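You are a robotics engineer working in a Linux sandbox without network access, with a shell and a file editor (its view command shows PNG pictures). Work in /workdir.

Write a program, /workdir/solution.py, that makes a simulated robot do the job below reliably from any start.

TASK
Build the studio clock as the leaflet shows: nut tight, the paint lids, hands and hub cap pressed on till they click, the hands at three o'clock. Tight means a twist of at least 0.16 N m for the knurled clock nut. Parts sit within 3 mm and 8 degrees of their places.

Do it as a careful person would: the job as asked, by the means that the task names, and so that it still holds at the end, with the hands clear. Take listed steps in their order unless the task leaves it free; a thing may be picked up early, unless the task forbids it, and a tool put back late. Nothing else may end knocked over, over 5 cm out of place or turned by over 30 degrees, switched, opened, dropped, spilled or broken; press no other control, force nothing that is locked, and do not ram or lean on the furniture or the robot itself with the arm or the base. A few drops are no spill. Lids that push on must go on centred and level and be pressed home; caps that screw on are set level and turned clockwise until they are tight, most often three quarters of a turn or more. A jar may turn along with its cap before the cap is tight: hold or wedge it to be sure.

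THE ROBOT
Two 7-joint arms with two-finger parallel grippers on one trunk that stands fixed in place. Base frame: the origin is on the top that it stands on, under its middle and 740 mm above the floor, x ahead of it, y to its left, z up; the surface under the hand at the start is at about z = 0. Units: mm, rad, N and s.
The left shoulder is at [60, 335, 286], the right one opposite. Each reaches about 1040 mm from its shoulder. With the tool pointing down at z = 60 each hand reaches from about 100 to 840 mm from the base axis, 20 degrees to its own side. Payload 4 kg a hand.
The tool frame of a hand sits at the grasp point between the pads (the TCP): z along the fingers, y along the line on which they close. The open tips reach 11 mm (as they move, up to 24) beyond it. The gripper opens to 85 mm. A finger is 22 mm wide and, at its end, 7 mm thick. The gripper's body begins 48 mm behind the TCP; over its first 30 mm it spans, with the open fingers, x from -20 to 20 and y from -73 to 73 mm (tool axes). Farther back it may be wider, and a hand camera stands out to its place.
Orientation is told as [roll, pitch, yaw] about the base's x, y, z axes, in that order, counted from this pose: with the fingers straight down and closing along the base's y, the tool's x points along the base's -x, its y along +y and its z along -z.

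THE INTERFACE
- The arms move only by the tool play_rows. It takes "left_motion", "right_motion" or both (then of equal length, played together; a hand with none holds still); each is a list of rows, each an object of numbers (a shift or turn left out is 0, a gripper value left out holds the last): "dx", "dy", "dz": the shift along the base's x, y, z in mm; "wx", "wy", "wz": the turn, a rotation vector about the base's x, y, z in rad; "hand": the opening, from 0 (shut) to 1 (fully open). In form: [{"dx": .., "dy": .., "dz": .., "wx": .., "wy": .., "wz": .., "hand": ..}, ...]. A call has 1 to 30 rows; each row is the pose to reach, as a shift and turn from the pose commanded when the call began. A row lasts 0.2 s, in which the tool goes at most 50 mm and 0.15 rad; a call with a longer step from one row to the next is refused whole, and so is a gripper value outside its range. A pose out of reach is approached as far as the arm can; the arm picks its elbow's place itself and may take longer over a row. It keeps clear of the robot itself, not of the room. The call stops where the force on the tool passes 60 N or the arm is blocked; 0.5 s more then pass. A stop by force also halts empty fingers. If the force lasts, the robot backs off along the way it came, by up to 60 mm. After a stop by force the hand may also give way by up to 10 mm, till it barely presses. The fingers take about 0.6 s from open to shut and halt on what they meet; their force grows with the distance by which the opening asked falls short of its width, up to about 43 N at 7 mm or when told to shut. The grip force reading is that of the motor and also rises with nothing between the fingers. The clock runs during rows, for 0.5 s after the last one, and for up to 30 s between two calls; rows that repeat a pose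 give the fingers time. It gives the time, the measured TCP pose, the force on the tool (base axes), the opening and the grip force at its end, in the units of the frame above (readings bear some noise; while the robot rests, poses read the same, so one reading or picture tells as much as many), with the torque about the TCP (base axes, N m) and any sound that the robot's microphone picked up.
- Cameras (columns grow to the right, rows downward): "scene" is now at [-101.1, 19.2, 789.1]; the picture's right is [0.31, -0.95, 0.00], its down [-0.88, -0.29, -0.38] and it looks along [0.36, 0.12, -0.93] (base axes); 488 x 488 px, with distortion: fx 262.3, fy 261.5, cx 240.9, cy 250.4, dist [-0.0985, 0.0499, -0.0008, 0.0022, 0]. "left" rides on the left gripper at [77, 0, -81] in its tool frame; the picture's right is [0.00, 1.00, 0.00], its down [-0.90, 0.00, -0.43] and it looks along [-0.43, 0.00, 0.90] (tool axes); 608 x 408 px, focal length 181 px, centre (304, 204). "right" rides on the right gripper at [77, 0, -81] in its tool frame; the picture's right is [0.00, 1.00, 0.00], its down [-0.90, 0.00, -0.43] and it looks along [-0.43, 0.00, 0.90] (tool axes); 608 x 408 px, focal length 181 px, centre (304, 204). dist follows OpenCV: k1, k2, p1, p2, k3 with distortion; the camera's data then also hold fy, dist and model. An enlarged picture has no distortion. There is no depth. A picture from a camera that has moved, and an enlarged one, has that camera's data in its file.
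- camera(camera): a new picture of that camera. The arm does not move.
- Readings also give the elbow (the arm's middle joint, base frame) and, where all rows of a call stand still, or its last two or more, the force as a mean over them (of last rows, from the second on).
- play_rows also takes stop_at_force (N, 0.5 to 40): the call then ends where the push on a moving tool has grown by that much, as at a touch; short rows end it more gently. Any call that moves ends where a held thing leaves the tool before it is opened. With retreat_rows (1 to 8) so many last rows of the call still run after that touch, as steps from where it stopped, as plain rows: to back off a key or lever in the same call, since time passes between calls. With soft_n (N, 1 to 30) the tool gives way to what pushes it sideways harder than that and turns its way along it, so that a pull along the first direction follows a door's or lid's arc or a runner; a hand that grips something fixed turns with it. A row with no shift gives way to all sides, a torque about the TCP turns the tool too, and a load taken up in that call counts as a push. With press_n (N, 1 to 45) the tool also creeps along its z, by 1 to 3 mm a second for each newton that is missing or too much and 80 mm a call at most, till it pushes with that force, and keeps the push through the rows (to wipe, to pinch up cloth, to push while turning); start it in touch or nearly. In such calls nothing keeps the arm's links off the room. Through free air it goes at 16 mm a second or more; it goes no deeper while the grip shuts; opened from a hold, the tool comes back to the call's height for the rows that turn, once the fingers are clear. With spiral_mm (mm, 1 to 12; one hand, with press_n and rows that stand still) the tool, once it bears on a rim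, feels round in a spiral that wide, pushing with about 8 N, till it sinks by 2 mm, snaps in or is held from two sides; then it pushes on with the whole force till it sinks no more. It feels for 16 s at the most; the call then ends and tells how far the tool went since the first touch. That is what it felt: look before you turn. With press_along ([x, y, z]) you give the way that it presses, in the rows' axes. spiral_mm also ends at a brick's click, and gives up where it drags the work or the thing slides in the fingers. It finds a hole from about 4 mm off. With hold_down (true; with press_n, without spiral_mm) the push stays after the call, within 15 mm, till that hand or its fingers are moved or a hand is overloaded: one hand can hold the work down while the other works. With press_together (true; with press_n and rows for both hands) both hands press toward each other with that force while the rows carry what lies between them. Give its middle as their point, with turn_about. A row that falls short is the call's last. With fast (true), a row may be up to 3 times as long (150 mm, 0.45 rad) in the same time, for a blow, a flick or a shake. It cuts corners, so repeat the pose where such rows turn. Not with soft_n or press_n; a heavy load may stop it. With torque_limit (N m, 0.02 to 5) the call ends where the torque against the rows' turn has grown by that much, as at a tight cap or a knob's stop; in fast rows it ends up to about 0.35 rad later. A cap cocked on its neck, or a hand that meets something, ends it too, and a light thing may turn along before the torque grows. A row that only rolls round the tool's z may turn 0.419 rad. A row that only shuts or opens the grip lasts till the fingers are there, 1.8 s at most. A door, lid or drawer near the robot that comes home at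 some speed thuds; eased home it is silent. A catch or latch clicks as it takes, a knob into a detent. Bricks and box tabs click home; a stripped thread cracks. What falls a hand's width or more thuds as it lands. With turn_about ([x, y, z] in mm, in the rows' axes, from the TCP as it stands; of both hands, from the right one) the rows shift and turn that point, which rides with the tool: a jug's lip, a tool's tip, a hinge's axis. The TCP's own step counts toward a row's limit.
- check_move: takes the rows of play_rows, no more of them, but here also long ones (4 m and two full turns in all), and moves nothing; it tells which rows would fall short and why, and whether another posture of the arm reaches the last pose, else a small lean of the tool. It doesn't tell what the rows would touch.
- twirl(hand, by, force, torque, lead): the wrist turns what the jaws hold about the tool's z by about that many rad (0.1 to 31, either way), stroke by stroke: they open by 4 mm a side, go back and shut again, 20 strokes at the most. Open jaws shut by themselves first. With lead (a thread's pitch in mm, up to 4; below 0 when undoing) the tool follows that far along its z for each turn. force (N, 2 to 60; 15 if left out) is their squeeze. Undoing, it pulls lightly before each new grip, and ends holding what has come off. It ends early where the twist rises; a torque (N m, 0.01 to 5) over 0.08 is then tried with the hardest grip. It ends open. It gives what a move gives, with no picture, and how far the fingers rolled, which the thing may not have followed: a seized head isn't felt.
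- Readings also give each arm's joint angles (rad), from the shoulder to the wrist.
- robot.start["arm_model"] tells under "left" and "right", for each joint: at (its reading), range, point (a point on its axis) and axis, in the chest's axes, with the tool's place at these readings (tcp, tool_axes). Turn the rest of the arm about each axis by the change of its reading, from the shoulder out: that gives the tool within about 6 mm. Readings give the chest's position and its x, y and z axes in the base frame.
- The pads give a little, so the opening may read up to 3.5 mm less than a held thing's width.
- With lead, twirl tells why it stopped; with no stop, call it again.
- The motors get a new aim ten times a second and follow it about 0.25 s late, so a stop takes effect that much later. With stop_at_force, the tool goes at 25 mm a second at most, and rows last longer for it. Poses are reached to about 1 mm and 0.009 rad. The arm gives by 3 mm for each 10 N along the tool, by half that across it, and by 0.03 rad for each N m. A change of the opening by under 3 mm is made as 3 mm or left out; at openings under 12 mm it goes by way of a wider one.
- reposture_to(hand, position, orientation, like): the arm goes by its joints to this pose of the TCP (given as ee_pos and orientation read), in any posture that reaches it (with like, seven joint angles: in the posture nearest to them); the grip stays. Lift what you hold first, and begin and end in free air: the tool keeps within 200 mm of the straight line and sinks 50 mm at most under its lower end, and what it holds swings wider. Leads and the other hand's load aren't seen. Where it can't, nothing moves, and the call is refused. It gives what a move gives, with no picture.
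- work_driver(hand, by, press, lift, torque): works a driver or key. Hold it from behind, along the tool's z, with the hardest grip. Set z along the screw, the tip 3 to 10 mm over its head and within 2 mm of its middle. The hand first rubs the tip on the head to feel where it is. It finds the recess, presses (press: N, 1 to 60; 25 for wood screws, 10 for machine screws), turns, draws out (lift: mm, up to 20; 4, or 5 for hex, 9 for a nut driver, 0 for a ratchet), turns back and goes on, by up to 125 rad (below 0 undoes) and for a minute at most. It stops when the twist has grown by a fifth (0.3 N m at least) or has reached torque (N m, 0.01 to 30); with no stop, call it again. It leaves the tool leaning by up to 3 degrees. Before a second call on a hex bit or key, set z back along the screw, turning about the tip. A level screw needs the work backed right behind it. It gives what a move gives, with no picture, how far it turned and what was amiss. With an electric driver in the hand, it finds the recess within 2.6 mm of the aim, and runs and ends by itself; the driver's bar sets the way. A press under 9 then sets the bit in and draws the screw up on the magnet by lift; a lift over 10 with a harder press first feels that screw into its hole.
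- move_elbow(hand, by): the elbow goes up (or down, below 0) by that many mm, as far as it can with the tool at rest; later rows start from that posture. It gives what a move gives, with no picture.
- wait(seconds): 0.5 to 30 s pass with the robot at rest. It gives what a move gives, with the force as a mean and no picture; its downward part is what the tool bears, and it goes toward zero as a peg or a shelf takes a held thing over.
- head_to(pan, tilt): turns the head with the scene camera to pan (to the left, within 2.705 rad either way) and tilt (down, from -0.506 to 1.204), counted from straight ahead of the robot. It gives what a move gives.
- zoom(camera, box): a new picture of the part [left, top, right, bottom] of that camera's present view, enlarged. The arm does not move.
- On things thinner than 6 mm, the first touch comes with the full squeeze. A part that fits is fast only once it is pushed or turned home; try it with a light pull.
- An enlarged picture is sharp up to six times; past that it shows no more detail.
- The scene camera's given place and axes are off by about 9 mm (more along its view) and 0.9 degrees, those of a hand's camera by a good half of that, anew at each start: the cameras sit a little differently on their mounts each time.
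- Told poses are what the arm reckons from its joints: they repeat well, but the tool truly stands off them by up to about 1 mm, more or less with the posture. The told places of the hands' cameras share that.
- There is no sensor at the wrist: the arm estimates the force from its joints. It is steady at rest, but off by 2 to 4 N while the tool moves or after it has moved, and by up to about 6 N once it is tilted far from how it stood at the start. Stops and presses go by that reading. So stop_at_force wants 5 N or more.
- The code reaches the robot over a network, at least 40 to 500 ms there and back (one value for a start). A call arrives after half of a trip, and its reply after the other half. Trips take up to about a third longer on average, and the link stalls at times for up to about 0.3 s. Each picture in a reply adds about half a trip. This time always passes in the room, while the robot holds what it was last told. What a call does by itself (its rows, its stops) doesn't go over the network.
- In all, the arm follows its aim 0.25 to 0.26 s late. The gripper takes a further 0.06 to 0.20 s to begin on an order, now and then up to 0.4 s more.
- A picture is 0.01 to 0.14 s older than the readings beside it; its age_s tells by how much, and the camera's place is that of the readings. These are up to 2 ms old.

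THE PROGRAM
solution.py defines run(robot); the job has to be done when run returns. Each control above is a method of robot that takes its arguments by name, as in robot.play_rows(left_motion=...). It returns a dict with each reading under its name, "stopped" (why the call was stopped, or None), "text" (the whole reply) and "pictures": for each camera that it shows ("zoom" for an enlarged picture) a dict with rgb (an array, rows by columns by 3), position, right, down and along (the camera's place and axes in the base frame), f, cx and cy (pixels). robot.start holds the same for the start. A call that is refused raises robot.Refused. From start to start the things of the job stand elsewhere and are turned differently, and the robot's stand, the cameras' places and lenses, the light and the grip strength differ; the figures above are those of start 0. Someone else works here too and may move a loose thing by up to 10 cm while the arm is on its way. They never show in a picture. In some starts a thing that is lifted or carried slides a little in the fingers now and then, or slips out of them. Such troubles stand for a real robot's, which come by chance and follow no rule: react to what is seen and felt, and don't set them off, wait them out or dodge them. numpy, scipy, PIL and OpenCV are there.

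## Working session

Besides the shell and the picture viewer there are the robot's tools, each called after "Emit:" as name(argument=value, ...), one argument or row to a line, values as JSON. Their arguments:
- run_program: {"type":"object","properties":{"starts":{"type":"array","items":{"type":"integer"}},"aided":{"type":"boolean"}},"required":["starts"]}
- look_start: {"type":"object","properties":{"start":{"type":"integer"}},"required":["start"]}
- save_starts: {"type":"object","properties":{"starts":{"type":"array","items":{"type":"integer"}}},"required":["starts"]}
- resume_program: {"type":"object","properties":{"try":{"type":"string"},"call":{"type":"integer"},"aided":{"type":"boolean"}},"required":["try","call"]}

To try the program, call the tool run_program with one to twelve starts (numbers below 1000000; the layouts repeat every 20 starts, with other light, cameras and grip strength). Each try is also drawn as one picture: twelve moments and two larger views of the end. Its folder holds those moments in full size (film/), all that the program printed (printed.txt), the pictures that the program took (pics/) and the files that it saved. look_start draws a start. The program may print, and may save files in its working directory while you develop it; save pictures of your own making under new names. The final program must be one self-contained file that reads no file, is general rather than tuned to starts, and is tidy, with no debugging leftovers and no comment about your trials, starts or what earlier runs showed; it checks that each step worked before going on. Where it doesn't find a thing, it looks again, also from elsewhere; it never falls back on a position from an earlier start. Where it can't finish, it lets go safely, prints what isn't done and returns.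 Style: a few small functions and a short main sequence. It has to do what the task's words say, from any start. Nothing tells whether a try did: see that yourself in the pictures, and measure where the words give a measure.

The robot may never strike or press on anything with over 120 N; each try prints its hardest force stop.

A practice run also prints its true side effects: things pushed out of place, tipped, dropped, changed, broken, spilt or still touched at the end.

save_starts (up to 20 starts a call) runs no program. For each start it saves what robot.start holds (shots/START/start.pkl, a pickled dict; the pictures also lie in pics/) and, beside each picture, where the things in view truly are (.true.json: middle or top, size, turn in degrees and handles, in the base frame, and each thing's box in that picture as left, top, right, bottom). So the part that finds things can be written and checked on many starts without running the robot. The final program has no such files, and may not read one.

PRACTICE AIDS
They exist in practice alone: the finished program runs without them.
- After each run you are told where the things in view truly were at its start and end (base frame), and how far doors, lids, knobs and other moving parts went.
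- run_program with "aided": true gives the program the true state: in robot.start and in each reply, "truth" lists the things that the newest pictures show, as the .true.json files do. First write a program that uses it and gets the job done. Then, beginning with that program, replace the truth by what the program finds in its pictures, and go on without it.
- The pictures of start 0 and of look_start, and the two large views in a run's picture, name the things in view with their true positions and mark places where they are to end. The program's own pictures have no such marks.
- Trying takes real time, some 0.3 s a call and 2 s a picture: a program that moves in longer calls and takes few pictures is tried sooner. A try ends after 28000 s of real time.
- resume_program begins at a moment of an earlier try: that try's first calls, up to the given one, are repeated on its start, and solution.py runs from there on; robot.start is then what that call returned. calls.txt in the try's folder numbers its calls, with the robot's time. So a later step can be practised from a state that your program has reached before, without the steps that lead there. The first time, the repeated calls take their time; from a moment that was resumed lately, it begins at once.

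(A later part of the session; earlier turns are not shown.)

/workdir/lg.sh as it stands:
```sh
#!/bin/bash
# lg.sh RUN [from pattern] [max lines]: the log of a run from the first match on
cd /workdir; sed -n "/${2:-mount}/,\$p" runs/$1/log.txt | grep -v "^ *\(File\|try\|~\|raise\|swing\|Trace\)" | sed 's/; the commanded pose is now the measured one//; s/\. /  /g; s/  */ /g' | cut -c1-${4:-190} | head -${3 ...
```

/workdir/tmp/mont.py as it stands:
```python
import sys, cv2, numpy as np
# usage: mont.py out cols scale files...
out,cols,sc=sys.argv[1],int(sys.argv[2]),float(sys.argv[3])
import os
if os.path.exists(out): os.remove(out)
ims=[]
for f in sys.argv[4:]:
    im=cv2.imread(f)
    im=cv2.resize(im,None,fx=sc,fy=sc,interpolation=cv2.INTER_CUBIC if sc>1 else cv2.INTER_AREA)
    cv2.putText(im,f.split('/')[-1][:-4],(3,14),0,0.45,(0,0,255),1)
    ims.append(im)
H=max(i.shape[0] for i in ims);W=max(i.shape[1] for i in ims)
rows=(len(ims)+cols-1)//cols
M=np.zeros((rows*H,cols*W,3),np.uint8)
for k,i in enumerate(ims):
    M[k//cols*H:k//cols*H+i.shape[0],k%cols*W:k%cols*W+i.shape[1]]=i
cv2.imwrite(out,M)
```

```bash
cd /workdir && ./lg.sh 071_start0 "#245 t501" 110 200 | tail -n +5
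```

```text
 lower -0.1 [247.53 167.73 19.1 4.33 0 ] F[ 1.5 0.7 -2.1] o65.6 
 grip 73 -> [247.53 167.73 19.2 4.33 0 ] F[-0.7 -0.2 -0.6] o73.1 
 loc sight_clock v79 s1.00 [273.95 231.35 -0.88 38.12 0.14] d [-0.38 -0.67 -1.34] 0.0
 loc offset v80 s0.97 [273.89 231.36 20.62 38.11 0 ] d [-0.12 0.44 0 ] -0.0
 sits True
 sight_shaft left #254 t512
 loc sight_clock v81 s0.99 [273.97 231.19 -0.68 38.1 0.13] d [ 0.02 -0.15 0.2 ] -0.0
 loc sight_shaft v82 s0.86 [274.2 231.08 3.32 38.1 0 ] d [0.1 0.74 0 ] 0.0
 sight_shaft [ 0.11 -0.23]
 mount washer #257 t516
 bring washer #257 t516
 choose 2.6 right [288.91 -10.27 12.3 -3.13 0 ] [274.2 231.08 25.52 -1.69 0 ] final True 
 refind True 0.92 [289.71 -9.23 16 0.49 0 ]
 choose 0.1 right [289.71 -9.23 12.5 -3.13 0 ] [274.2 231.08 25.52 -1.69 0 ] final True 
 take washer #265 t541
 loc measure v83 s0.77 [290.36 -9.6 15.87 0.49 0 ] d [ 0.65 -0.37 -0.13] 0.0
 crossing [289.72 -9.46 14.79]
 lower 0.1 [290.25 -9.42 11.38 -3.14 0 ] F[-0.3 -0.8 2.1] o36.7 
 grip 18 -> [290.35 -9.22 11.58 -3.14 0 ] F[-0.3 -0.8 2.4] o22.4 
 hover right washer #270 t551
 loc check_hold v84 s0.68 [273.79 230.46 78.78 82.88 0.33] d [-0.11 -0.78 0 ] 0.0
 held v85 s0.81 [ 0.02 -0.01 -0.99] [ 0 -0 0.]
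 loc sight_clock v86 s0.99 [274.62 231.67 -0.73 37.68 0.15] d [ 0.65 0.48 -0.05] -0.4
 insert right washer #273 t555
 move fell short [275.58 233.62 34.2 -1.7 0.01] F[-1.3 -2.2 8.6] o20.7 q[ 0.9 1.03 -0.66 1.2 0.63 1.1 -0.15]
 lower -0.0 [275.19 232.78 30.17 -1.71 0.01] F[-0.4 -1 10.2] o20.7 
 grip 32 -> [274.98 232.65 29.98 -1.71 0.01] F[-1 0.4 3.5] o31.6 
 move fell short [274.64 232.45 86.82 -1.7 0.01] F[0.9 0.4 1.6] o31.6 q[ 0.91 0.96 -0.68 1.16 0.59 1.2 -0.13]
 loc sight_clock v87 s0.98 [274.37 231.95 -0.66 37.76 0.15] d [-0.25 0.28 0.07] 0.1
 loc offset v88 s0.45 [274.47 228.91 29.04 37.76 0 ] d [-0.12 -2.93 0 ] 0.0
 sits False
 recover washer #281 t568
 look_for washer #282 t570
 find_clock #282 t570
 loc seek_clock v89 s0.96 [273.98 229.64 -0.14 38.21 0 ] d [-0.39 -2.31 0.52] 0.5
 loc seek_clock v90 s0.96 [274 229.59 0.14 38.23 0 ] d [1.91 3.89 0.14] 8.2
 seek_clock True [273.98 229.64 -0.14 38.21 0 ]
 stance_over left [274.21 229.53 82 1.57 -0.1 ]
 loc sight_clock v91 s1.00 [274.08 231.53 -0.86 38.18 0.11] d [ 0.1 1.89 -0.72] -0.0
 loc offset v92 s0.23 [274.06 237.21 28.84 38.18 0 ] d [-0.25 5.79 0 ] 0.0
 sits False
 survey #292 t596
 survey nut 0.96[331 13.] minute 0.92[431 13.] teal 0.83[191 25.] brown 0.83[ 217 -116.] grey 0.86[ 321 -255.] pink 0.81[363 -90.] black 0.80[ 416 -160.] blue 0.79[ 346 -157.] purple 0.81[ 205 -248.] 
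 TRUTH [('brass washer', (312, [275.0, 232.0, 41.0], 37, [32.0, 50.0]))]
 bring washer #312 t633
 choose 6.2 right [267.43 241.81 12.44 -3.13 0 ] [274.3 231.42 25.34 -1.69 0 ] final True 
 refind True 0.50 [276.3 231.44 29 0.49 0 ]
 choose 0.1 right [276.3 231.44 25.5 -3.13 0 ] [274.3 231.42 25.34 -1.69 0 ] final True 
 take washer #319 t652
 loc measure v93 s0.22 [269.71 233.97 29.1 0.49 0 ] d [-6.6 2.53 0.1 ] 0.0
 crossing [275.89 233.27 38.95]
 !! TROUBLE the washer is not where it was
 recover washer #321 t656
 grip 42 -> [276.97 231.07 57.22 -3.14 0.01] F[-0.9 0.5 1.9] o41.5 
 look_for washer #323 t658
 find_clock #323 t658
 loc seek_clock v94 s0.90 [273.82 229.92 -0.53 38.32 0 ] d [-0.26 -1.6 0.34] 0.1
 loc seek_clock v95 s0.91 [274.1 229.72 0.18 38.29 0 ] d [ 0.15 -3.08 0.18] -1.7
 seek_clock True [274.1 229.72 0.18 38.29 0 ]
 stance_over left [274.32 229.61 82 1.57 -0.1 ]
 loc sight_clock v96 s1.00 [274.23 231.38 -0.79 38.18 0.1 ] d [ 0.14 1.66 -0.97] -0.1
 loc offset v97 s0.27 [276.31 232.46 28.91 38.18 0 ] d [1.85 1.19 0 ] 0.0
 sits False
 survey #333 t686
 survey nut 0.96[331 13.] minute 0.92[432 13.] teal 0.84[192 25.] brown 0.84[ 217 -116.] grey 0.86[ 321 -255.] white 0.82[ 259 -181.] hour 0.77[375 -33.] pink 0.79[363 -90.] blue 0.80[ 346 -157.] blac
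 TRUTH [('brass washer', (353, [275.0, 232.0, 41.0], 37, [32.0, 50.0]))]
 bring washer #353 t723
 choose 6.4 right [371.43 267.8 13.03 -3.13 0 ] [274.46 231.27 25.41 -1.69 0 ] final True 
 refind False 0.29 [371.43 267.8 16.53 0.49 0 ]
 refind False 0.29 [371.43 267.8 16.53 0.49 0 ]
 !! TROUBLE the washer is not where it was
 recover washer #363 t745
 look_for washer #364 t747
 find_clock #364 t747
 loc seek_clock v98 s0.94 [273.68 229.7 -0.42 38.29 0 ] d [-0.55 -1.68 0.37] 0.1
 loc seek_clock v99 s0.94 [273.84 229.53 0.12 38.3 0 ] d [-2.89 -3.99 0.12] -1.7
 seek_clock True [273.68 229.7 -0.42 38.29 0 ]
 stance_over left [273.91 229.59 82 1.57 -0.1 ]
 loc sight_clock v100 s1.00 [273.9 231.41 -0.88 38.2 0.1 ] d [ 0.23 1.71 -0.45] -0.1
 loc offset v101 s0.21 [273.66 237.2 28.82 38.2 0 ] d [-0.47 5.9 0 ] 0.0
 sits False
 survey #374 t775
 survey nut 0.96[331 13.] teal 0.84[191 25.] minute 0.85[431 13.] brown 0.86[ 217 -117.] grey 0.86[ 321 -255.] blue 0.82[ 346 -157.] white 0.82[ 260 -181.] black 0.82[ 416 -161.] hour 0.76[375 -33.] r
 TRUTH [('brass washer', (394, [275.0, 232.0, 41.0], 37, [32.0, 50.0]))]
 bring washer #394 t812
 choose 6.2 right [268.16 242.29 12.41 -3.13 0 ] [274.13 231.3 25.32 -1.69 0 ] final True 
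 refind True 0.54 [276.18 231.22 29 0.49 0 ]
 choose 0.1 right [276.18 231.22 25.5 -3.13 0 ] [274.13 231.3 25.32 -1.69 0 ] final True 
 take washer #401 t830
 loc measure v102 s0.24 [270.33 234.06 29.84 0.49 0 ] d [-5.85 2.84 0.84] 0.0
 crossing [275.8 233.23 38.69]
 !! TROUBLE the washer is not where it was
 recover washer #403 t834
 grip 42 -> [276.62 231.32 57.75 -3.13 0.01] F[ 0.8 -0.2 2.3] o41.5 
 look_for washer #405 t837
 find_clock #405 t837
 loc seek_clock v103 s0.92 [273.82 229.82 -0.46 38.28 0 ] d [-0.08 -1.59 0.41] 0.1
 loc seek_clock v104 s0.81 [274.05 229.59 0.21 8.26 0 ] d [-1.69 10.25 0.21] -11.7
 seek_clock True [273.82 229.82 -0.46 38.28 0 ]
 stance_over left [274.05 229.71 82 1.57 -0.1 ]
 loc sight_clock v105 s1.00 [273.96 231.1 -0.97 38.18 0.1 ] d [ 0.14 1.28 -0.51] -0.1
 loc offset v106 s0.24 [276.06 232.11 28.73 38.18 0 ] d [1.88 1.12 0 ] 0.0
 sits False
 survey #415 t865
 survey nut 0.96[331 13.] minute 0.91[432 13.] teal 0.84[192 25.] brown 0.86[ 217 -117.] pink 0.81[363 -91.] grey 0.84[ 322 -256.] hour 0.77[375 -33.] red 0.82[ 355 -208.] blue 0.80[ 346 -157.] green 
 TRUTH [('brass washer', (435, [275.0, 232.0, 41.0], 37, [32.0, 50.0]))]
```

```bash
cd /workdir && for d in runs/0[4-7]*_start*; do [ -f $d/log.txt ] && awk -v d=$(basename $d) '/insert (left|right) washer/{f=1;next} f&&/lower|move/{print d, $0; if(/lower/)f=0}' $d/log.txt; done | sed 's/  */ /g' | awk '{print}' | grep -v "F\[ *-\?[0-9.]* *-\?[0-9.]* *-\?[0-4]\(\.[0-9]\)\? *\] o22" | cut -c1-130; echo; grep -l "insert .* washer" runs/0[4-7]*/log.txt | wc -l; for s in 5 7; do grep -n -B14 -A3 "passed\|60 N" runs/071_start$s/log.txt | sed 's/  */ /g' | cut -c1-220 | head -40; echo ======; done
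```

```text
049_start5 lower 0.0 [297.47 246.46 29.8 2.52 0. ] F[ 1.4 -0.5 0. ] o22.0 
060_start86 lower 0.1 [241.59 217.82 30.55 -1.45 0.01] F[-0.6 0.9 0.7] o20.8 
060_start91 lower -0.3 [251.72 232.24 29.78 -1.48 0. ] F[-0.1 -2.1 0. ] o22.4 
068_start138 lower 0.1 [185.49 149.65 29.88 -1.37 0. ] F[-0.6 -1. 2. ] o22.4 
069_start17 lower -0.1 [358.24 283.54 30.25 2.66 -0.01] F[1.1 0.6 0. ] o22.4 
071_start0 move fell short [275.58 233.62 34.2 -1.7 0.01] F[-1.3 -2.2 8.6] o20.7 q[ 0.9 1.03 -0.66 1.2 0.63 1.1 -0.15]
071_start0 lower -0.0 [275.19 232.78 30.17 -1.71 0.01] F[-0.4 -1. 10.2] o20.7 

81
936- refind True 0.56 [ 285.1 -519.98 0. 0. 0. ]
937- choose 0.1 right [ 285.1 -519.98 9. -1.57 0. ] [220.31 265.87 33.15 -1.53 0. ] final True 
938- take grey lid #1105 t2100
939- move fell short [ 285.5 -520.36 61.58 -1.57 -0.01] F[-8.7 3.4 59.8] o35.5 q[-1.14 0.45 -0.57 2.29 0.52 0.52 1.73]
940- !! TROUBLE the right arm was stopped: fell short
941- recover grey lid #1106 t2103
942- grip 40 -> [ 285.5 -520.37 61.72 -1.57 -0.01] F[1.4 0.5 0.4] o39.1 
943- move fell short [ 285.7 -519.8 69.9 -1.57 0. ] F[ 0.3 0.2 -1. ] o39.1 q[-1.18 0.43 -0.61 2.28 0.48 0.56 1.77]
944- bring grey lid #1108 t2106
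945- choose 0.1 right [ 285.1 -519.98 9. -1.57 0. ] [220.31 265.87 33.15 -1.53 0. ] final True 
946- refind False 0.56 [ 285.1 -519.98 0. 0. 0. ]
947- refind True 0.62 [ 283.96 -523.92 0. 0. 0. ]
948- choose 0.1 right [ 283.96 -523.92 9. -1.57 0. ] [220.31 265.87 33.15 -1.53 0. ] final True 
949- take grey lid #1115 t2111
950: move stopped in row [ 284.15 -524.4 61.96 -1.57 0. ] F[-0.5 -0.5 1.8] o34.8 stops so far: 1, the hardest at 60 N | stopped in row 5 (right hand): the force on the tool passed its limit at 60 N (the readings are from
951: !! TROUBLE the right arm was stopped: stopped in row 5 (right hand): the force on the tool passed its limit at 60 N (the readings are from after the stop); the commanded pose is now the measured one
952- recover grey lid #1116 t2113
953: grip 39 -> [ 283.95 -523.4 61.76 -1.57 0. ] F[ 0.2 -0.7 0.7] o38.8 stops so far: 1, the hardest at 60 N
954- GAVE UP grey lid [('grey paint lid', (1114, [331.0, 137.0, 12.0], 90, [-2.0, 26.0]))] [298.32 248.16 -0.05 17.21 0. ]
955- mount black lid #1118 t2115
956- bring black lid #1118 t2115
957- choose 0.0 right [483.99 -77.37 9.22 -1.57 0. ] [221.9 224.49 33.15 -1.53 0. ] final True 
958- refind True 0.97 [484.35 -77.69 0. 0. 0. ]
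959- choose 0.0 right [484.35 -77.69 9. -1.57 0. ] [221.9 224.49 33.15 -1.53 0. ] final True 
960- take black lid #1122 t2121
961- loc measure v238 s0.65 [485.51 -76.83 0.59 0. 0. ] d [1.16 0.87 0.59] 0.0
962- crossing [484.93 -77.66 -1.03]
963: lower -0.3 [484.9 -77.45 7.68 -1.57 0. ] F[0.1 1. 0.8] o34.8 stops so far: 1, the hardest at 60 N
964: grip 0 -> [485. -77.45 7.88 -1.57 0. ] F[0. 1. 1.2] o23.6 stops so far: 1, the hardest at 60 N
965: grip 0 -> [287.4 149.4 90.2 -1.55 0. ] F[ 0.1 -0.1 0.4] o0.0 stops so far: 1, the hardest at 60 N
966- DROP black lid [288. 149.3 89.3 -1.55 0. ]
967- !! TROUBLE drop
968- recover black lid #1130 t2135
--
986- swing left [212.19 726.46]
987- swing right [ 414.79 -173.07]
988- survey hour 0.86[406. 71.] brown 0.87[ 282. -179.] minute 0.82[460. -32.] black 0.81[332. 105.] hub 0.56[515. 68.] wall 720.0
989- TRUTH [('black paint lid', (1165, [332.0, 105.0, 11.0], 180, [0.0, 21.0]))]
990- bring black lid #1165 t2198
991- swing right [ 380. -335.]
======
80- hover left gasket #111 t303
81- loc check_hold v21 s0.44 [266.35 279.47 80.59 -34.3 0.31] d [-0.07 -0.44 0. ] 0.0
82- held v22 s0.50 [-0.05 0.88 0.75] [-0. 0.01 0. ]
83- loc sight_clock v23 s0.99 [ 266.95 278.9 0.06 -109.29 0.18] d [ 0.41 -0.57 0.12] -0.0
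84- insert left gasket #114 t308
85- lower -0.4 [267.44 279.73 40.37 2.54 -0.2 ] F[-0.4 0.9 1.5] o26.9 
86- press 14 None [267.94 279.53 33.87 2.54 -0.2 ] F[-0.6 1. 9.6] o26.9 
87- press 1.5 None [267.28 279.2 33.88 2.54 -0.2 ] F[1.4 1.1 1.2] o26.9 
88- grip 36 -> [267.22 279.3 33.84 2.54 -0.21] F[-0.4 0.9 1.3] o36.7 
89- tamp gasket #120 t322
90- stance_over left [266.89 279.25 82. 2.54 -0.1 ]
91- loc sight_clock v24 s0.99 [ 266.96 278.9 0.2 -109.29 0.2 ] d [0.01 0. 0.14] -0.0
92- lower 9.8 [260.75 284.2 42.77 2.54 -0.11] F[-0.1 0.1 1.8] o13.6 stopped in row 3 (left hand): touch
93- press 22 None [260.71 283.81 29.86 2.53 -0.1 ] F[ 0.1 0.2 13.4] o13.6 
94: press 30 None [261.08 288.09 22.46 2.49 -0.07] F[-1.6 -1.8 2.6] o15.1 stops so far: 1, the hardest at 60 N | stopped in row 10 (left hand): the force on the tool passed its limit at 60 N (the readings are from after 
95: press 1.5 None [261.44 289.04 22.32 2.49 -0.08] F[-1.1 -0.3 4. ] o16.8 left hand out of reach, approached as far as the arm can: row 1 (row 1: joint 4 at its end (1 is at the shoulder); short by 0.0 mm and 0.0 rad) |
96: grip 26 -> [261.44 289.04 22.22 2.49 -0.08] F[-1.1 0.2 1.2] o25.7 stops so far: 1, the hardest at 60 N
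97: grip 40 -> [260.15 284.27 81.9 2.53 -0.1 ] F[-0.2 0.7 -1.5] o39.6 stops so far: 1, the hardest at 60 N
98- loc sight_clock v25 s0.99 [ 266.86 279.99 0.35 -109.29 0.21] d [-0.1 1.08 0.15] 0.0
99- loc offset v26 s0.54 [ 267.35 280.5 20.35 -109.29 0. ] d [0.55 0.16 0. ] 0.0
100- sits True
101- mount palette #133 t344
102- bring palette #133 t344
103- face_clock #133 t344
104- best_clock_pose [ 266.86 279.99 0.35 -109.29 0. ] -> [ 266.86 279.99 0. -109.29 0. ]
105- choose 0.3 left [311.97 580.79 24.9 2.63 0. ] [319.37 325.36 17.35 0.71 0. ] final True 
106- sight_shaft left #134 t344
107- loc sight_clock v27 s1.00 [ 267.16 279.94 0.33 -109.29 0.12] d [ 0.3 -0.05 -0.02] 0.0
108- loc sight_shaft v28 s0.69 [ 267.15 280.2 4.33 -109.29 0. ] d [ 0.05 -0.09 0. ] 0.0
109- sight_shaft [-0.24 -0.1 ]
110- refind True 0.74 [372.27 547.69 28.85 0.98 0. ]
111- choose 0.3 left [311.67 581.31 24.35 2.64 0. ] [319.69 325.27 17.33 0.71 0. ] final True 
112- take palette #140 t355
113- loc measure v29 s1.00 [372.27 547.51 28.9 0.99 0. ] d [-0. -0.18 0.06] 0.0
114- crossing [372.32 547.58 29.14]
115: lower 0.0 [311.4 581.12 24.68 2.63 -0. ] F[0.7 0.3 0.7] o73.6 stops so far: 1, the hardest at 60 N
116: grip 0 -> [312.16 581.42 26.48 2.63 -0. ] F[ 0.3 -0.7 7.4] o66.0 stops so far: 1, the hardest at 60 N
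117- hover left palette #145 t366
118- loc check_hold v30 s1.00 [ 267.42 279.38 81.02 -108.86 0.25] d [-0.14 -0.73 -0.36] 0.5
119- held v31 s0.96 [ 0.26 -0.45 0.39] [-0. 0. -0.01]
======
```

```bash
cd /workdir && echo 11; ./lg.sh 071_start11 "mount hub cap" 400 170 | grep -v "loc seek\|seek_clock\|find_clock\|loc sight\|recover\|bring\|crossing" | head -70; echo; echo 7; ./lg.sh 071_start7 "mount hub cap" 400 150 | sed 's/ stops so far.*//' | grep -v "loc seek\|seek_clock\|find_clock\|loc sight\|recover\|bring\|crossing" | head -60
```

```text
11
 mount hub cap #944 t1677
 choose 0.1 right [410.31 -71.5 1.53 -0.26 0 ] [297.87 219.07 62.71 -1.73 0 ] final True 
 refind True 0.92 [411.88 -70.71 0 0 0 ]
 choose 0.1 right [411.88 -70.71 1.7 -0.26 0 ] [297.87 219.07 62.71 -1.73 0 ] final True 
 take hub cap #948 t1683
 loc measure v232 s0.87 [412.37 -70.82 -0.56 0 0 ] d [ 0.49 -0.11 -0.56] 0.0
 lower -0.4 [411.92 -70.63 1.66 -0.26 0 ] F[ 0.3 -0.9 0.5] o26.4 
 grip 0 -> [411.92 -70.63 1.76 -0.26 0 ] F[ 0.5 -0.8 0.6] o13.1 
 grip 0 -> [330.16 25.63 98.88 -0.75 0 ] F[-1 -0.8 0.2] o0.0 
 DROP hub cap [330.16 25.33 99.28 -0.75 0 ]
 !! TROUBLE drop
 look_for hub cap #957 t1696
 stance_over left [298.16 219.05 82 1.57 0 ]
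 loc offset v236 s0.82 [297.7 212.61 60.71 -99.62 0 ] d [-0.1 -6.27 0 ] 0.0
 sits False
 survey #966 t1719
 survey hub 0.68[330 -76.] wall 720.0
 TRUTH []
 choose 0.0 right [330.12 -75.8 1.93 -1.57 0 ] [297.8 218.88 62.41 -1.74 0 ] final True 
 refind True 0.78 [330.58 -76.81 0 0 0 ]
 choose 0.0 right [330.58 -76.81 1.7 -1.57 0 ] [297.8 218.88 62.41 -1.74 0 ] final True 
 take hub cap #992 t1754
 loc measure v237 s0.33 [332.6 -77.07 -1.19 0 0 ] d [ 2.03 -0.26 -1.19] 0.0
 tumbled v238 v239 0.78 [329.6 -78.33 9.82] axis [ 0.44 0.56 -0.7 ]
 choose_righting 2.6 right [328.93 -79.19 0.6 -2.23 -0.6 ] [ 325 -166.87 -4.3 -1.57 0.8 ]
 lower 0.6 [329.16 -79.18 1.18 -2.24 -0.6 ] F[-2.3 0.3 1.1] o26.0 
 grip 0 -> [329.16 -79.18 1.18 -2.24 -0.6 ] F[-2.3 0.3 1.1] o13.1 
 set_down right hub cap #999 t1779
 lower 1.3 [ 324.54 -166.43 0.32 -1.57 0.8 ] F[-1.8 -2.1 4.5] o13.1 
 grip 21 -> [ 324.62 -166.37 0.3 -1.57 0.8 ] F[-1.4 -1.8 -0.6] o21.3 
 choose 3.4 right [ 324.54 -164.04 9.7 -3.04 0 ] [297.8 218.88 62.41 -1.74 0 ] final True 
 refind True 0.72 [ 326.24 -162.48 7.77 35.99 0 ]
 choose 0.0 right [ 326.24 -162.48 9.47 -3.04 0 ] [297.8 218.88 62.41 -1.74 0 ] final True 
 take hub cap #1009 t1798
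 loc measure v240 s0.30 [ 330.6 -161.86 6.38 35.99 0 ] d [ 4.37 0.63 -1.39] 0.0
 tumbled v241 v242 0.66 [ 324.76 -167.47 5.99] axis [ 0.3 0.95 -0.09]
 choose_righting 1.8 right [ 325.01 -166.66 0.6 -1.87 -0.6 ] [ 325 -257.14 -5.27 -1.57 0.8 ]
 lower -0.3 [ 324.85 -166.83 0.28 -1.87 -0.6 ] F[-2.1 0.7 2.4] o26.0 
 grip 0 -> [ 324.85 -166.83 0.28 -1.87 -0.6 ] F[-2.1 0.7 2.4] o13.1 
 set_down right hub cap #1016 t1824
 lower 1.6 [ 324.79 -257.13 0.62 -1.57 0.8 ] F[-0.4 -1.7 0.7] o13.1 stopped in row 3 (right hand): touch
 grip 21 -> [ 324.79 -257.13 0.52 -1.57 0.8 ] F[-0.1 -1.8 0.1] o21.3 
 choose 1.1 right [ 324.81 -255.29 9.7 -1.63 0 ] [297.8 218.88 62.41 -1.74 0 ] final True 
 refind True 0.76 [ 330.41 -288.7 8 26.7 0 ]
 choose 0.1 right [ 330.41 -288.7 9.7 -1.63 0 ] [297.8 218.88 62.41 -1.74 0 ] final True 
 refind True 0.78 [ 330.95 -290.75 6.91 26.7 0 ]
 choose 0.1 right [ 330.95 -290.75 8.61 -1.63 0 ] [297.8 218.88 62.41 -1.74 0 ] final True 
 take hub cap #1028 t1840
 loc measure v243 s0.52 [ 330.98 -289.28 3.7 26.7 0 ] d [ 0.03 1.47 -3.21] 0.0
 tumbled v244 v245 0.54 [ 331.09 -287.53 1.87] axis [-0.03 -0.4 0.92]
 choose_righting 0.1 right [ 330.92 -289.52 0.6 -1.65 0 ] [ 370 -212.34 -4.76 -1.57 -0.41]
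 lower -0.1 [ 331.76 -289.36 0.48 -1.65 -0 ] F[-0.8 0 1.2] o26.4 
 grip 0 -> [ 331.86 -289.36 0.48 -1.66 -0 ] F[-0.8 0.4 0.7] o12.7 
 set_down right hub cap #1035 t1863
 lower 1.1 [ 370.45 -212.57 0.1 -1.57 -0.41] F[-2 -0.6 6.6] o12.7 
 grip 21 -> [ 370.12 -212.57 0 -1.57 -0.41] F[-1.8 -0.2 2 ] o20.7 
 choose 4.0 right [ 370.43 -210.42 9.7 -2.56 0 ] [297.8 218.88 62.41 -1.74 0 ] final True 
 refind True 0.66 [ 368.78 -207.05 6.71 33.6 0 ]
 choose 0.0 right [ 368.78 -207.05 8.41 -2.56 0 ] [297.8 218.88 62.41 -1.74 0 ] final True 
 take hub cap #1043 t1877
 loc measure v246 s0.94 [ 370.44 -206.88 2.43 33.6 0 ] d [ 1.66 0.17 -4.28] 0.0
 lower -0.2 [ 369.69 -207.37 1.48 -2.55 -0 ] F[-0.6 -1.2 2.5] o25.6 
 grip 0 -> [ 369.79 -207.37 1.58 -2.55 -0 ] F[-0.6 -1.2 2.5] o13.1 
 hover right hub cap #1048 t1886
 loc check_hold v247 s0.74 [297.59 218.86 76.15 80.35 0.26] d [-0.23 0.25 0 ] 0.0
 held v248 s0.72 [ 0.04 -0.24 0.16] [-0 0 0.]
 insert right hub cap #1051 t1890
 move fell short [298.85 220.35 67.37 -1.74 0 ] F[-1.6 -2.1 6.8] o13.1 q[ 0.95 0.93 -0.45 1.19 0.41 1.1 -0.01]
 move fell short [298.82 220.52 67.35 -1.74 0.01] F[-1.4 -1.7 9.6] o13.1 q[ 0.95 0.93 -0.45 1.19 0.4 1.1 -0.01]
 lower 2.7 [298.82 220.52 67.35 -1.74 0.01] F[-1.4 -1.7 9.6] o13.1 

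7
 mount hub cap #1226 t2843
 choose 3.7 right [356.75 20.3 1.45 -0.26 0 ] [267.74 281.23 62.71 -1.6 0 ] final True 
 refind True 0.94 [358.11 18.38 3.75 0 0 ]
 choose 3.9 right [358.11 18.38 5.45 -0.52 0 ] [267.74 281.23 62.71 -1.6 0 ] final True 
 take hub cap #1230 t2851
 loc measure v257 s0.82 [358.54 18.1 6.49 0 0 ] d [ 0.43 -0.28 2.74] 0.0
 lower -0.2 [358 18.61 8.86 -0.53 -0 ] F[0.7 0.2 0.8] o25.7
 grip 0 -> [358 18.51 8.76 -0.53 -0 ] F[0.8 0.1 0.8] o13.3
 grip 0 -> [282.62 237.07 110.35 -1.43 -0.01] F[-0.4 0.3 -1 ] o0.0
 DROP hub cap [282.41 237.17 109.8 -1.44 -0.01]
 !! TROUBLE drop
 look_for hub cap #1239 t2871
 stance_over left [268.35 280.12 82 2.36 -0.1 ]
 loc offset v261 s0.63 [ 273.01 276 61.03 -121.65 0 ] d [ 4.59 -4.58 0 ] 0.0
 sits False
 survey #1249 t2896
 survey hub 0.40[270 236.] wall 720.0
 TRUTH []
 choose 11.7 right [270.23 235.68 1.45 -0.52 0 ] [268.42 280.58 62.73 -1.6 0 ] final True 
 refind False 0.40 [270.23 235.68 -0.25 0 0 ]
 refind True 0.64 [283.53 222.85 29 0 0 ]
 choose 7.2 right [283.53 222.85 30.7 0 0 ] [268.42 280.58 62.73 -1.6 0 ] final True 
 take hub cap #1279 t2952
 loc measure v262 s0.51 [283.33 223.57 26.43 0 0 ] d [-0.2 0.71 -2.57] 0.0
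 tumbled v263 v264 0.75 [277.04 226.6 35.38] axis [ 0.86 -0.51 -0.03]
 choose_righting 9.0 left [277.22 226.49 29.35 2.61 -0.6 ] [444.37 178.9 -6.4 4.19 0.8 ]
 lower 12.9 [277.02 226.03 42.28 2.61 -0.6 ] F[0.7 0.2 1.7] o25.7
 !! TROUBLE the fingers found no room beside the hub cap
 grip 30 -> [277.24 226.37 42.68 2.61 -0.6 ] F[1.1 1.3 0.9] o29.2
 choose 7.7 right [283.53 222.85 30.7 -3.14 0 ] [268.42 280.58 62.73 -1.6 0 ] final True 
 refind True 0.44 [283.27 225.6 29 0 0 ]
 choose 7.0 right [283.27 225.6 30.7 -3.4 0 ] [268.42 280.58 62.73 -1.6 0 ] final True 
 take hub cap #1301 t3025
 loc measure v265 s0.50 [279.8 223.85 29.23 0 0 ] d [-3.47 -1.75 0.23] 0.0
 tumbled v266 v267 0.79 [277.09 226.88 36.13] axis [ 0.82 -0.57 -0.09]
 choose_righting 8.6 right [278.56 225.87 29.53 -3.75 -0.8 ] [442.86 181.23 -2.56 -3.67 0.6 ]
 lower 13.1 [278.83 225.88 42.64 -3.75 -0.81] F[1.4 0.3 2.5] o26.4
 !! TROUBLE the fingers found no room beside the hub cap
 grip 30 -> [278.74 225.7 42.94 -3.75 -0.81] F[2.8 1.4 2.6] o29.9
 choose 7.0 right [283.27 225.6 30.7 -3.4 0 ] [268.42 280.58 62.73 -1.6 0 ] final True 
 refind True 0.41 [281.25 223.85 29 0 0 ]
 choose 7.1 right [281.25 223.85 30.7 -3.14 0 ] [268.42 280.58 62.73 -1.6 0 ] final True 
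 take hub cap #1313 t3060
 loc measure v268 s0.38 [279.48 223.62 28.69 0 0 ] d [-1.77 -0.23 -0.31] 0.0
 tumbled v269 v270 0.83 [276.64 227 35.39] axis [ 0.81 -0.58 -0.1 ]
 choose_righting 8.7 right [276.66 226.98 28.77 -3.77 -0.6 ] [445 178.89 -6.25 -1.57 0.8 ]
 lower 13.5 [277.3 226.91 42.28 -3.77 -0.6 ] F[ 2.3 -0.6 2.4] o26.0
 !! TROUBLE the fingers found no room beside the hub cap
 grip 30 -> [276.82 226.65 43.08 -3.77 -0.6 ] F[3 0.5 1.7] o29.6
 choose 7.1 right [281.25 223.85 30.7 -3.14 0 ] [268.42 280.58 62.73 -1.6 0 ] final True 
 refind True 0.44 [281.07 224.15 29 0 0 ]
 choose 7.1 right [281.07 224.15 30.7 -3.14 0 ] [268.42 280.58 62.73 -1.6 0 ] final True 
 take hub cap #1325 t3098
 loc measure v271 s0.43 [279.05 223.6 28.75 0 0 ] d [-2.02 -0.55 -0.25] 0.0
 tumbled v272 v273 0.77 [276.46 227.19 35.87] axis [ 0.82 -0.57 -0.09]
 choose_righting 9.7 right [276.5 227.16 29.34 -3.75 -0.6 ] [445 178.87 -6.27 -1.57 0.8 ]
 lower 13.2 [276.92 227.12 42.56 -3.74 -0.59] F[ 0.7 -1.3 2.1] o26.4
 !! TROUBLE the fingers found no room beside the hub cap
 grip 30 -> [276.77 227.4 42.89 -3.74 -0.6 ] F[2.1 0 2.2] o30.4
 choose 7.1 right [281.07 224.15 30.7 -3.14 0 ] [268.42 280.58 62.73 -1.6 0 ] final True 
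```

```bash
cd /workdir && ./lg.sh 071_start5 "mount grey lid" 400 170 | grep -v "loc seek\|seek_clock\|find_clock\|loc sight\|recover\|bring\|crossing" | head -62; grep -c make_room runs/071_*/log.txt
```

```text
 mount grey lid #919 t1745
 choose 0.0 right [ 406.29 -276.14 10.55 -1.83 0 ] [220.44 265.39 32.69 -1.53 0 ] final True 
 refind True 0.85 [ 404.91 -277.46 0 0 0 ]
 choose 0.0 right [ 404.91 -277.46 9 -1.83 0 ] [220.44 265.39 32.69 -1.53 0 ] final True 
 take grey lid #924 t1753
 loc measure v210 s0.52 [ 406.35 -276.34 0.71 0 0 ] d [1.43 1.12 0.71] 0.0
 tumbled v211 v212 0.65 [ 405.37 -277.87 -2.52] axis [0.01 0.03 1 ]
 lower -0.2 [ 405.95 -277.79 7.5 -1.84 0 ] F[-0.4 0.5 1.3] o34.8 
 grip 0 -> [ 406.05 -277.69 7.7 -1.84 0 ] F[-0.6 0.5 1.7] o23.6 
 grip 0 -> [251.2 174 89.26 -1.59 -0 ] F[ 0.4 -2.1 0.1] o0.0 
 DROP grey lid [250.99 174.95 89.23 -1.59 -0.01]
 !! TROUBLE drop
 look_for grey lid #933 t1772
 stance_over right [220.01 264.94 82 -1.57 0 ]
 loc offset v216 s0.30 [220.09 271.07 23.96 17.22 0 ] d [-0.07 5.24 0 ] 0.0
 sits False
 survey #945 t1804
 survey hour 0.90[406 72.] minute 0.82[460 -31.] black 0.84[484 -77.] brown 0.85[ 282 -179.] grey 0.70[331 138.] hub 0.53[514 68.] wall 720.0
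 TRUTH [('grey paint lid', (967, [331.0, 137.0, 12.0], 90, [-2.0, 26.0]))]
 choose 5.2 right [331.27 137.16 9.13 -1.31 0.45] [429.9 164.63 9 -1.83 0.45] final False 
 refind True 0.67 [331.29 133.5 0 0 0 ]
 choose 2.5 right [331.38 133.14 9 -1.31 0.45] [220.17 265.45 32.96 -1.53 0.45] final True 
 take grey lid #973 t1848
 loc measure v217 s0.13 [332.94 133.66 -2.87 0 0 ] d [ 1.65 0.16 -2.87] 0.0
 tumbled v218 v219 0.17 [341.49 132.12 25.01] axis [-0.99 0.1 -0.07]
 !! TROUBLE the grey lid is not where it was
 grip 40 -> [330.84 133.31 41.71 -1.31 0.45] F[ 0.4 -0.4 0.1] o39.5 
 look_for grey lid #977 t1857
 stance_over right [219.6 264.9 82 -1.57 0 ]
 loc offset v223 s0.28 [220.14 271.12 24.18 17.26 0 ] d [-0.12 5.31 0 ] 0.0
 sits False
 survey #988 t1887
 survey hour 0.88[406 72.] minute 0.90[460 -32.] brown 0.87[ 283 -179.] black 0.81[484 -78.] hub 0.55[514 68.] grey 0.71[334 138.] wall 720.0
 TRUTH [('grey paint lid', (1010, [331.0, 137.0, 12.0], 90, [-2.0, 26.0]))]
 choose 6.2 right [333.95 137.6 9.08 -1.31 0.45] [220.27 265.43 33.18 -1.53 0.45] final True 
 refind True 0.66 [331.24 133.45 0 0 0 ]
 choose 2.5 right [331.19 133.63 9 -1.31 0.32] [220.25 265.98 33.18 -1.53 0.32] final True 
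 take grey lid #1016 t1931
 loc measure v224 s0.14 [334.79 132.93 0.09 0 0 ] d [ 3.55 -0.52 0.09] 0.0
 tumbled v225 v226 -0.01 [336.56 132.78 17.05] axis [-0.34 0.07 0.94]
 !! TROUBLE the grey lid is not where it was
 grip 40 -> [331.06 133.48 41.38 -1.31 0.31] F[ 0.7 -0.3 0.4] o39.5 
 look_for grey lid #1020 t1940
 stance_over right [219.87 264.65 82 -1.57 0 ]
 loc offset v230 s0.27 [220.26 271.18 24.33 17.24 0 ] d [0.02 5.3 0 ] 0.0
 sits False
 survey #1031 t1970
 survey hour 0.87[406 72.] minute 0.89[460 -32.] brown 0.87[ 282 -179.] black 0.79[484 -77.] hub 0.54[515 68.] grey 0.73[334 138.] wall 720.0
 TRUTH [('grey paint lid', (1053, [331.0, 137.0, 12.0], 90, [-2.0, 26.0]))]
 choose 6.0 right [334.28 138.46 8.91 -1.57 0 ] [220.24 265.88 33.33 -1.53 0 ] final True 
 refind True 0.68 [333.87 134 0 0 0 ]
 choose 2.5 right [333.97 133.63 9 -1.31 0.45] [220.26 265.5 33.33 -1.53 0.45] final True 
 take grey lid #1059 t2014
 loc measure v231 s0.14 [334.41 134.44 1.23 0 0 ] d [0.53 0.44 1.23] 0.0
 tumbled v232 v233 0.08 [329.34 123.95 24.29] axis [0.09 0.99 0.07]
 !! TROUBLE the grey lid is not where it was
 grip 39 -> [333.3 133.39 41.1 -1.31 0.45] F[ 0.9 -0.4 0.2] o38.8 
 look_for grey lid #1063 t2025
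 stance_over right [220.05 265.21 82 -1.57 0 ]
 loc offset v237 s0.30 [220.23 271.1 24.15 17.21 0 ] d [-0.08 5.23 0 ] 0.0
 sits False
 survey #1074 t2055
runs/071_start0/log.txt:0
runs/071_start11/log.txt:0
runs/071_start17/log.txt:0
runs/071_start3/log.txt:0
runs/071_start5/log.txt:0
runs/071_start7/log.txt:0
```

```bash
cd /workdir && ./lg.sh 071_start11 "insert right hub cap" 400 190 | grep -v "loc seek\|seek_clock\|find_clock\|bring\|crossing" | head -50; python3 tmp/mont.py tmp/m.png 2 0.9 runs/071_start5/v217.jpg runs/071_start5/v231.jpg runs/071_start11/v247.jpg runs/071_start11/v246.jpg
```

```text
 insert right hub cap #1051 t1890
 move fell short [298.85 220.35 67.37 -1.74 0 ] F[-1.6 -2.1 6.8] o13.1 q[ 0.95 0.93 -0.45 1.19 0.41 1.1 -0.01]
 move fell short [298.82 220.52 67.35 -1.74 0.01] F[-1.4 -1.7 9.6] o13.1 q[ 0.95 0.93 -0.45 1.19 0.4 1.1 -0.01]
 lower 2.7 [298.82 220.52 67.35 -1.74 0.01] F[-1.4 -1.7 9.6] o13.1 
 move fell short [297.96 218.58 67.27 -1.74 0 ] F[-1 -0.3 3.9] o13.1 q[ 0.94 0.93 -0.45 1.2 0.4 1.1 -0.01]
 move fell short [299.66 219.26 67.28 -1.74 0 ] F[-0.4 -2.6 6.5] o13.1 q[ 0.94 0.93 -0.45 1.19 0.4 1.11 -0.01]
 move fell short [299.72 219.69 67.26 -1.74 0 ] F[ 0.1 -3.2 9.5] o13.1 q[ 0.95 0.93 -0.45 1.19 0.4 1.1 -0.01]
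 lower 2.6 [299.72 219.69 67.26 -1.74 0 ] F[ 0.1 -3.2 9.5] o13.1 
 move fell short [299.28 219.3 67.3 -1.74 0 ] F[ 0.1 -0.7 3 ] o13.1 q[ 0.95 0.93 -0.45 1.19 0.4 1.11 -0.01]
 move fell short [298.08 219.95 67.08 -1.74 0 ] F[-0.5 -1.9 5.3] o13.1 q[ 0.95 0.93 -0.45 1.19 0.4 1.11 -0.01]
 move fell short [298.13 220.33 67.08 -1.74 -0 ] F[-0.5 -2 9.3] o13.1 q[ 0.95 0.93 -0.44 1.18 0.4 1.11 -0.01]
 lower 2.4 [298.13 220.33 67.08 -1.74 -0 ] F[-0.5 -2 9.3] o13.1 
 move fell short [297.34 219.28 67.38 -1.74 0 ] F[-0.5 -0.1 1.1] o13.1 q[ 0.94 0.93 -0.45 1.19 0.39 1.1 -0.01]
 move fell short [299.08 219.56 67.02 -1.74 0.01] F[-1.6 -0.9 6.4] o13.1 q[ 0.95 0.93 -0.45 1.2 0.4 1.09 -0.01]
 move fell short [299.09 219.69 67.05 -1.74 0.01] F[-1.2 -0.4 9.2] o13.1 q[ 0.95 0.93 -0.44 1.19 0.4 1.1 -0.02]
 lower 2.4 [299.09 219.69 67.05 -1.74 0.01] F[-1.2 -0.4 9.2] o13.1 
 move fell short [298.58 216.86 67.27 -1.73 -0 ] F[0 0.3 1.7] o13.1 q[ 0.94 0.93 -0.45 1.19 0.39 1.11 0.01]
 move fell short [298.91 220.95 67.08 -1.74 0 ] F[-1.3 -1.5 6.4] o13.1 q[ 0.95 0.93 -0.45 1.18 0.4 1.11 -0.01]
 move fell short [299.02 221.22 67.05 -1.74 0.01] F[-1.1 -1.5 9.6] o13.1 q[ 0.95 0.93 -0.45 1.19 0.4 1.1 -0.01]
 lower 2.4 [299.02 221.22 67.05 -1.74 0.01] F[-1.1 -1.5 9.6] o13.1 
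 move fell short [298.81 218.33 67.08 -1.74 -0 ] F[-1.7 0 0.9] o13.1 q[ 0.95 0.93 -0.44 1.19 0.4 1.11 -0.01]
 move fell short [297.97 220.11 66.85 -1.74 0.01] F[-1 -1.5 5.2] o13.1 q[ 0.95 0.93 -0.44 1.19 0.4 1.1 -0.01]
 move fell short [297.9 220.02 66.89 -1.74 0 ] F[-1.1 0.3 8.4] o13.1 q[ 0.95 0.93 -0.44 1.19 0.39 1.1 -0.01]
 lower 2.2 [297.9 220.02 66.89 -1.74 0 ] F[-1.1 0.3 8.4] o13.1 
 move fell short [297.91 217.55 67.18 -1.73 0 ] F[-2.1 0.5 0.5] o13.1 q[ 0.95 0.93 -0.45 1.2 0.4 1.1 -0 ]
 move fell short [300.42 219.59 66.96 -1.74 0 ] F[-1.5 -1.2 4.7] o13.1 q[ 0.95 0.93 -0.44 1.19 0.39 1.1 -0.01]
 move fell short [300.36 219.99 66.96 -1.74 0 ] F[-1.1 -1.8 7.1] o13.1 q[ 0.95 0.93 -0.44 1.19 0.39 1.1 -0.01]
 lower 2.3 [300.36 219.99 66.96 -1.74 0 ] F[-1.1 -1.8 7.1] o13.1 
 move fell short [299.82 218.64 67.12 -1.74 -0.01] F[-0.4 -0.6 2.3] o13.1 q[ 0.95 0.94 -0.44 1.18 0.39 1.12 -0 ]
 move fell short [296.79 220.47 66.98 -1.73 0 ] F[-0.4 -0.7 6.1] o13.1 q[ 0.95 0.93 -0.45 1.19 0.39 1.11 0 ]
 move fell short [297.21 221.3 66.9 -1.74 0.01] F[-2.3 -1.5 8.5] o13.1 q[ 0.95 0.93 -0.44 1.2 0.39 1.09 -0.01]
 lower 2.3 [297.21 221.3 66.9 -1.74 0.01] F[-2.3 -1.5 8.5] o13.1 
 move fell short [297.18 218.81 66.96 -1.74 -0 ] F[-1 -0.2 1.7] o13.1 q[ 0.95 0.93 -0.44 1.19 0.39 1.11 -0.01]
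 move fell short [299.79 218.15 66.98 -1.74 -0 ] F[-2 -1.2 4 ] o13.1 q[ 0.95 0.93 -0.44 1.19 0.39 1.11 -0.01]
 move fell short [300.14 218.93 66.9 -1.73 0.01] F[-1.8 -2 8.1] o13.1 q[ 0.94 0.93 -0.44 1.2 0.39 1.09 0.01]
 lower 2.3 [300.14 218.93 66.9 -1.73 0.01] F[-1.8 -2 8.1] o13.1 
 move fell short [298.83 217.24 67.08 -1.74 0 ] F[-0.7 -0.8 0.6] o13.1 q[ 0.95 0.92 -0.44 1.2 0.39 1.1 -0.01]
 move fell short [298.03 221.64 67.08 -1.74 0 ] F[-1.1 -1.8 5.2] o13.1 q[ 0.96 0.93 -0.44 1.18 0.39 1.1 -0.01]
 move fell short [298.27 221.91 67.05 -1.73 0.01] F[-1.5 -0.7 7.5] o13.1 q[ 0.96 0.93 -0.44 1.19 0.39 1.1 0 ]
 lower 2.4 [298.27 221.91 67.05 -1.73 0.01] F[-1.5 -0.7 7.5] o13.1 
 move fell short [298.83 219.89 67.05 -1.74 -0.01] F[-1.8 0.9 1.6] o13.1 q[ 0.96 0.94 -0.44 1.17 0.39 1.12 -0 ]
 move fell short [298.09 218.51 67.05 -1.74 0.01] F[-0.5 -1.3 3.9] o13.1 q[ 0.95 0.92 -0.43 1.2 0.39 1.09 -0.01]
 move fell short [298.35 218.73 66.95 -1.74 0.01] F[-1.7 -0.9 5.9] o13.1 q[ 0.95 0.93 -0.44 1.2 0.39 1.09 -0 ]
 lower 2.3 [298.35 218.73 66.95 -1.74 0.01] F[-1.7 -0.9 5.9] o13.1 
 move fell short [298.14 216.37 67.19 -1.74 -0 ] F[-1.3 1 0.6] o13.1 q[ 0.95 0.92 -0.43 1.2 0.39 1.1 -0.01]
 move fell short [299.44 220.77 66.99 -1.74 -0 ] F[-1.5 -0.9 4.1] o13.1 q[ 0.96 0.93 -0.43 1.18 0.39 1.11 -0 ]
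 move fell short [299.69 221.32 66.8 -1.73 0.01] F[-2.4 -2 7.6] o13.1 q[ 0.95 0.93 -0.44 1.19 0.39 1.1 0.01]
 lower 2.2 [299.69 221.32 66.8 -1.73 0.01] F[-2.4 -2 7.6] o13.1 
 move fell short [299.87 220.03 67.06 -1.74 -0 ] F[-1.8 0.2 3.2] o13.1 q[ 0.95 0.94 -0.44 1.17 0.38 1.11 0.01]
 move fell short [297.3 219.33 66.88 -1.74 0 ] F[-1.4 -0.3 5.3] o13.1 q[ 0.96 0.93 -0.43 1.2 0.39 1.1 -0.01]
```

View /workdir/tmp/m.png

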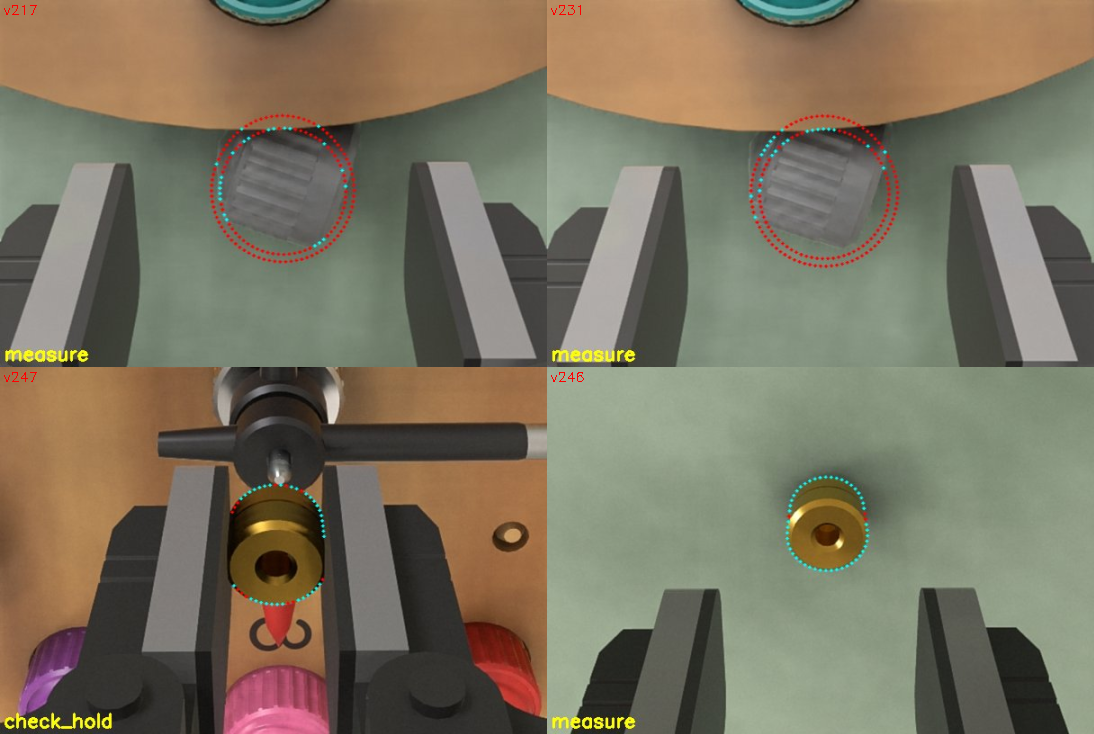

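```bash
cd /workdir && cat tmp/off.py; ls runs/071_start11/pics | tail -8; sed -n 1043,1047p runs/071_start11/calls.txt; cat tmp/ed.py
```

```text
import sys, json, pickle, glob, numpy as np, PIL.Image
src = ''.join(open(f).read() for f in sorted(glob.glob('/workdir/src/*.py')))
import types; S = types.ModuleType('S'); sys.modules['S'] = S; exec(src, S.__dict__); globals().update({k: v for k, v in S.__dict__.items() if not k.startswith('__')})
np.set_printoptions(precision=2, suppress=True, linewidth=200)
def load(run, name, side='left', opening=85):
    j = json.load(open(f'/workdir/runs/{run}/pics/{name}.json')); j['rgb'] = np.array(PIL.Image.open(f'/workdir/runs/{run}/pics/{name}.png').convert('RGB'))
    D = pickle.load(open(sorted(glob.glob(f'/workdir/runs/{run}/state*.pkl'), key=lambda s: int(s.split('state')[-1][:-4]))[-1], 'rb'))
    v = View(j, D['arms'][side != 'left']['mount'])
    cam = np.eye(4); cam[:3, :3] = Rotation.from_matrix(LENS_AXES.T).as_matrix(); cam[:3, 3] = LENS
    if 'zoom' not in name:
        now = v.told @ np.linalg.inv(cam); v.blockers = [apply(now, s) for s in (PALM, finger(opening, 1), finger(opening, -1))]
    return v
984_zoom.json
984_zoom.png
991_zoom.json
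991_zoom.png
992_zoom.json
992_zoom.png
994_zoom.json
994_zoom.png
1043 1877.7 s check_move
1044 1880.7 s play_rows
1045 1880.8 s zoom
1046 1881.6 s play_rows
1047 1884.5 s play_rows
def sub(p,a,b,n=1):
    p=p if '/' in p else __import__('glob').glob(f'/workdir/src/{p}*')[0]
    s=open(p).read(); assert s.count(a)>=1,(p,a); open(p,'w').write(s.replace(a,b) if n==0 else s.replace(a,b,n))

def between(p,a,b,new):
    p=p if '/' in p else __import__('glob').glob(f'/workdir/src/{p}*')[0]; s=open(p).read(); i=s.index(a); j=s.index(b,i) if b else len(s)
    open(p,'w').write(s[:i]+new+s[j:])
```

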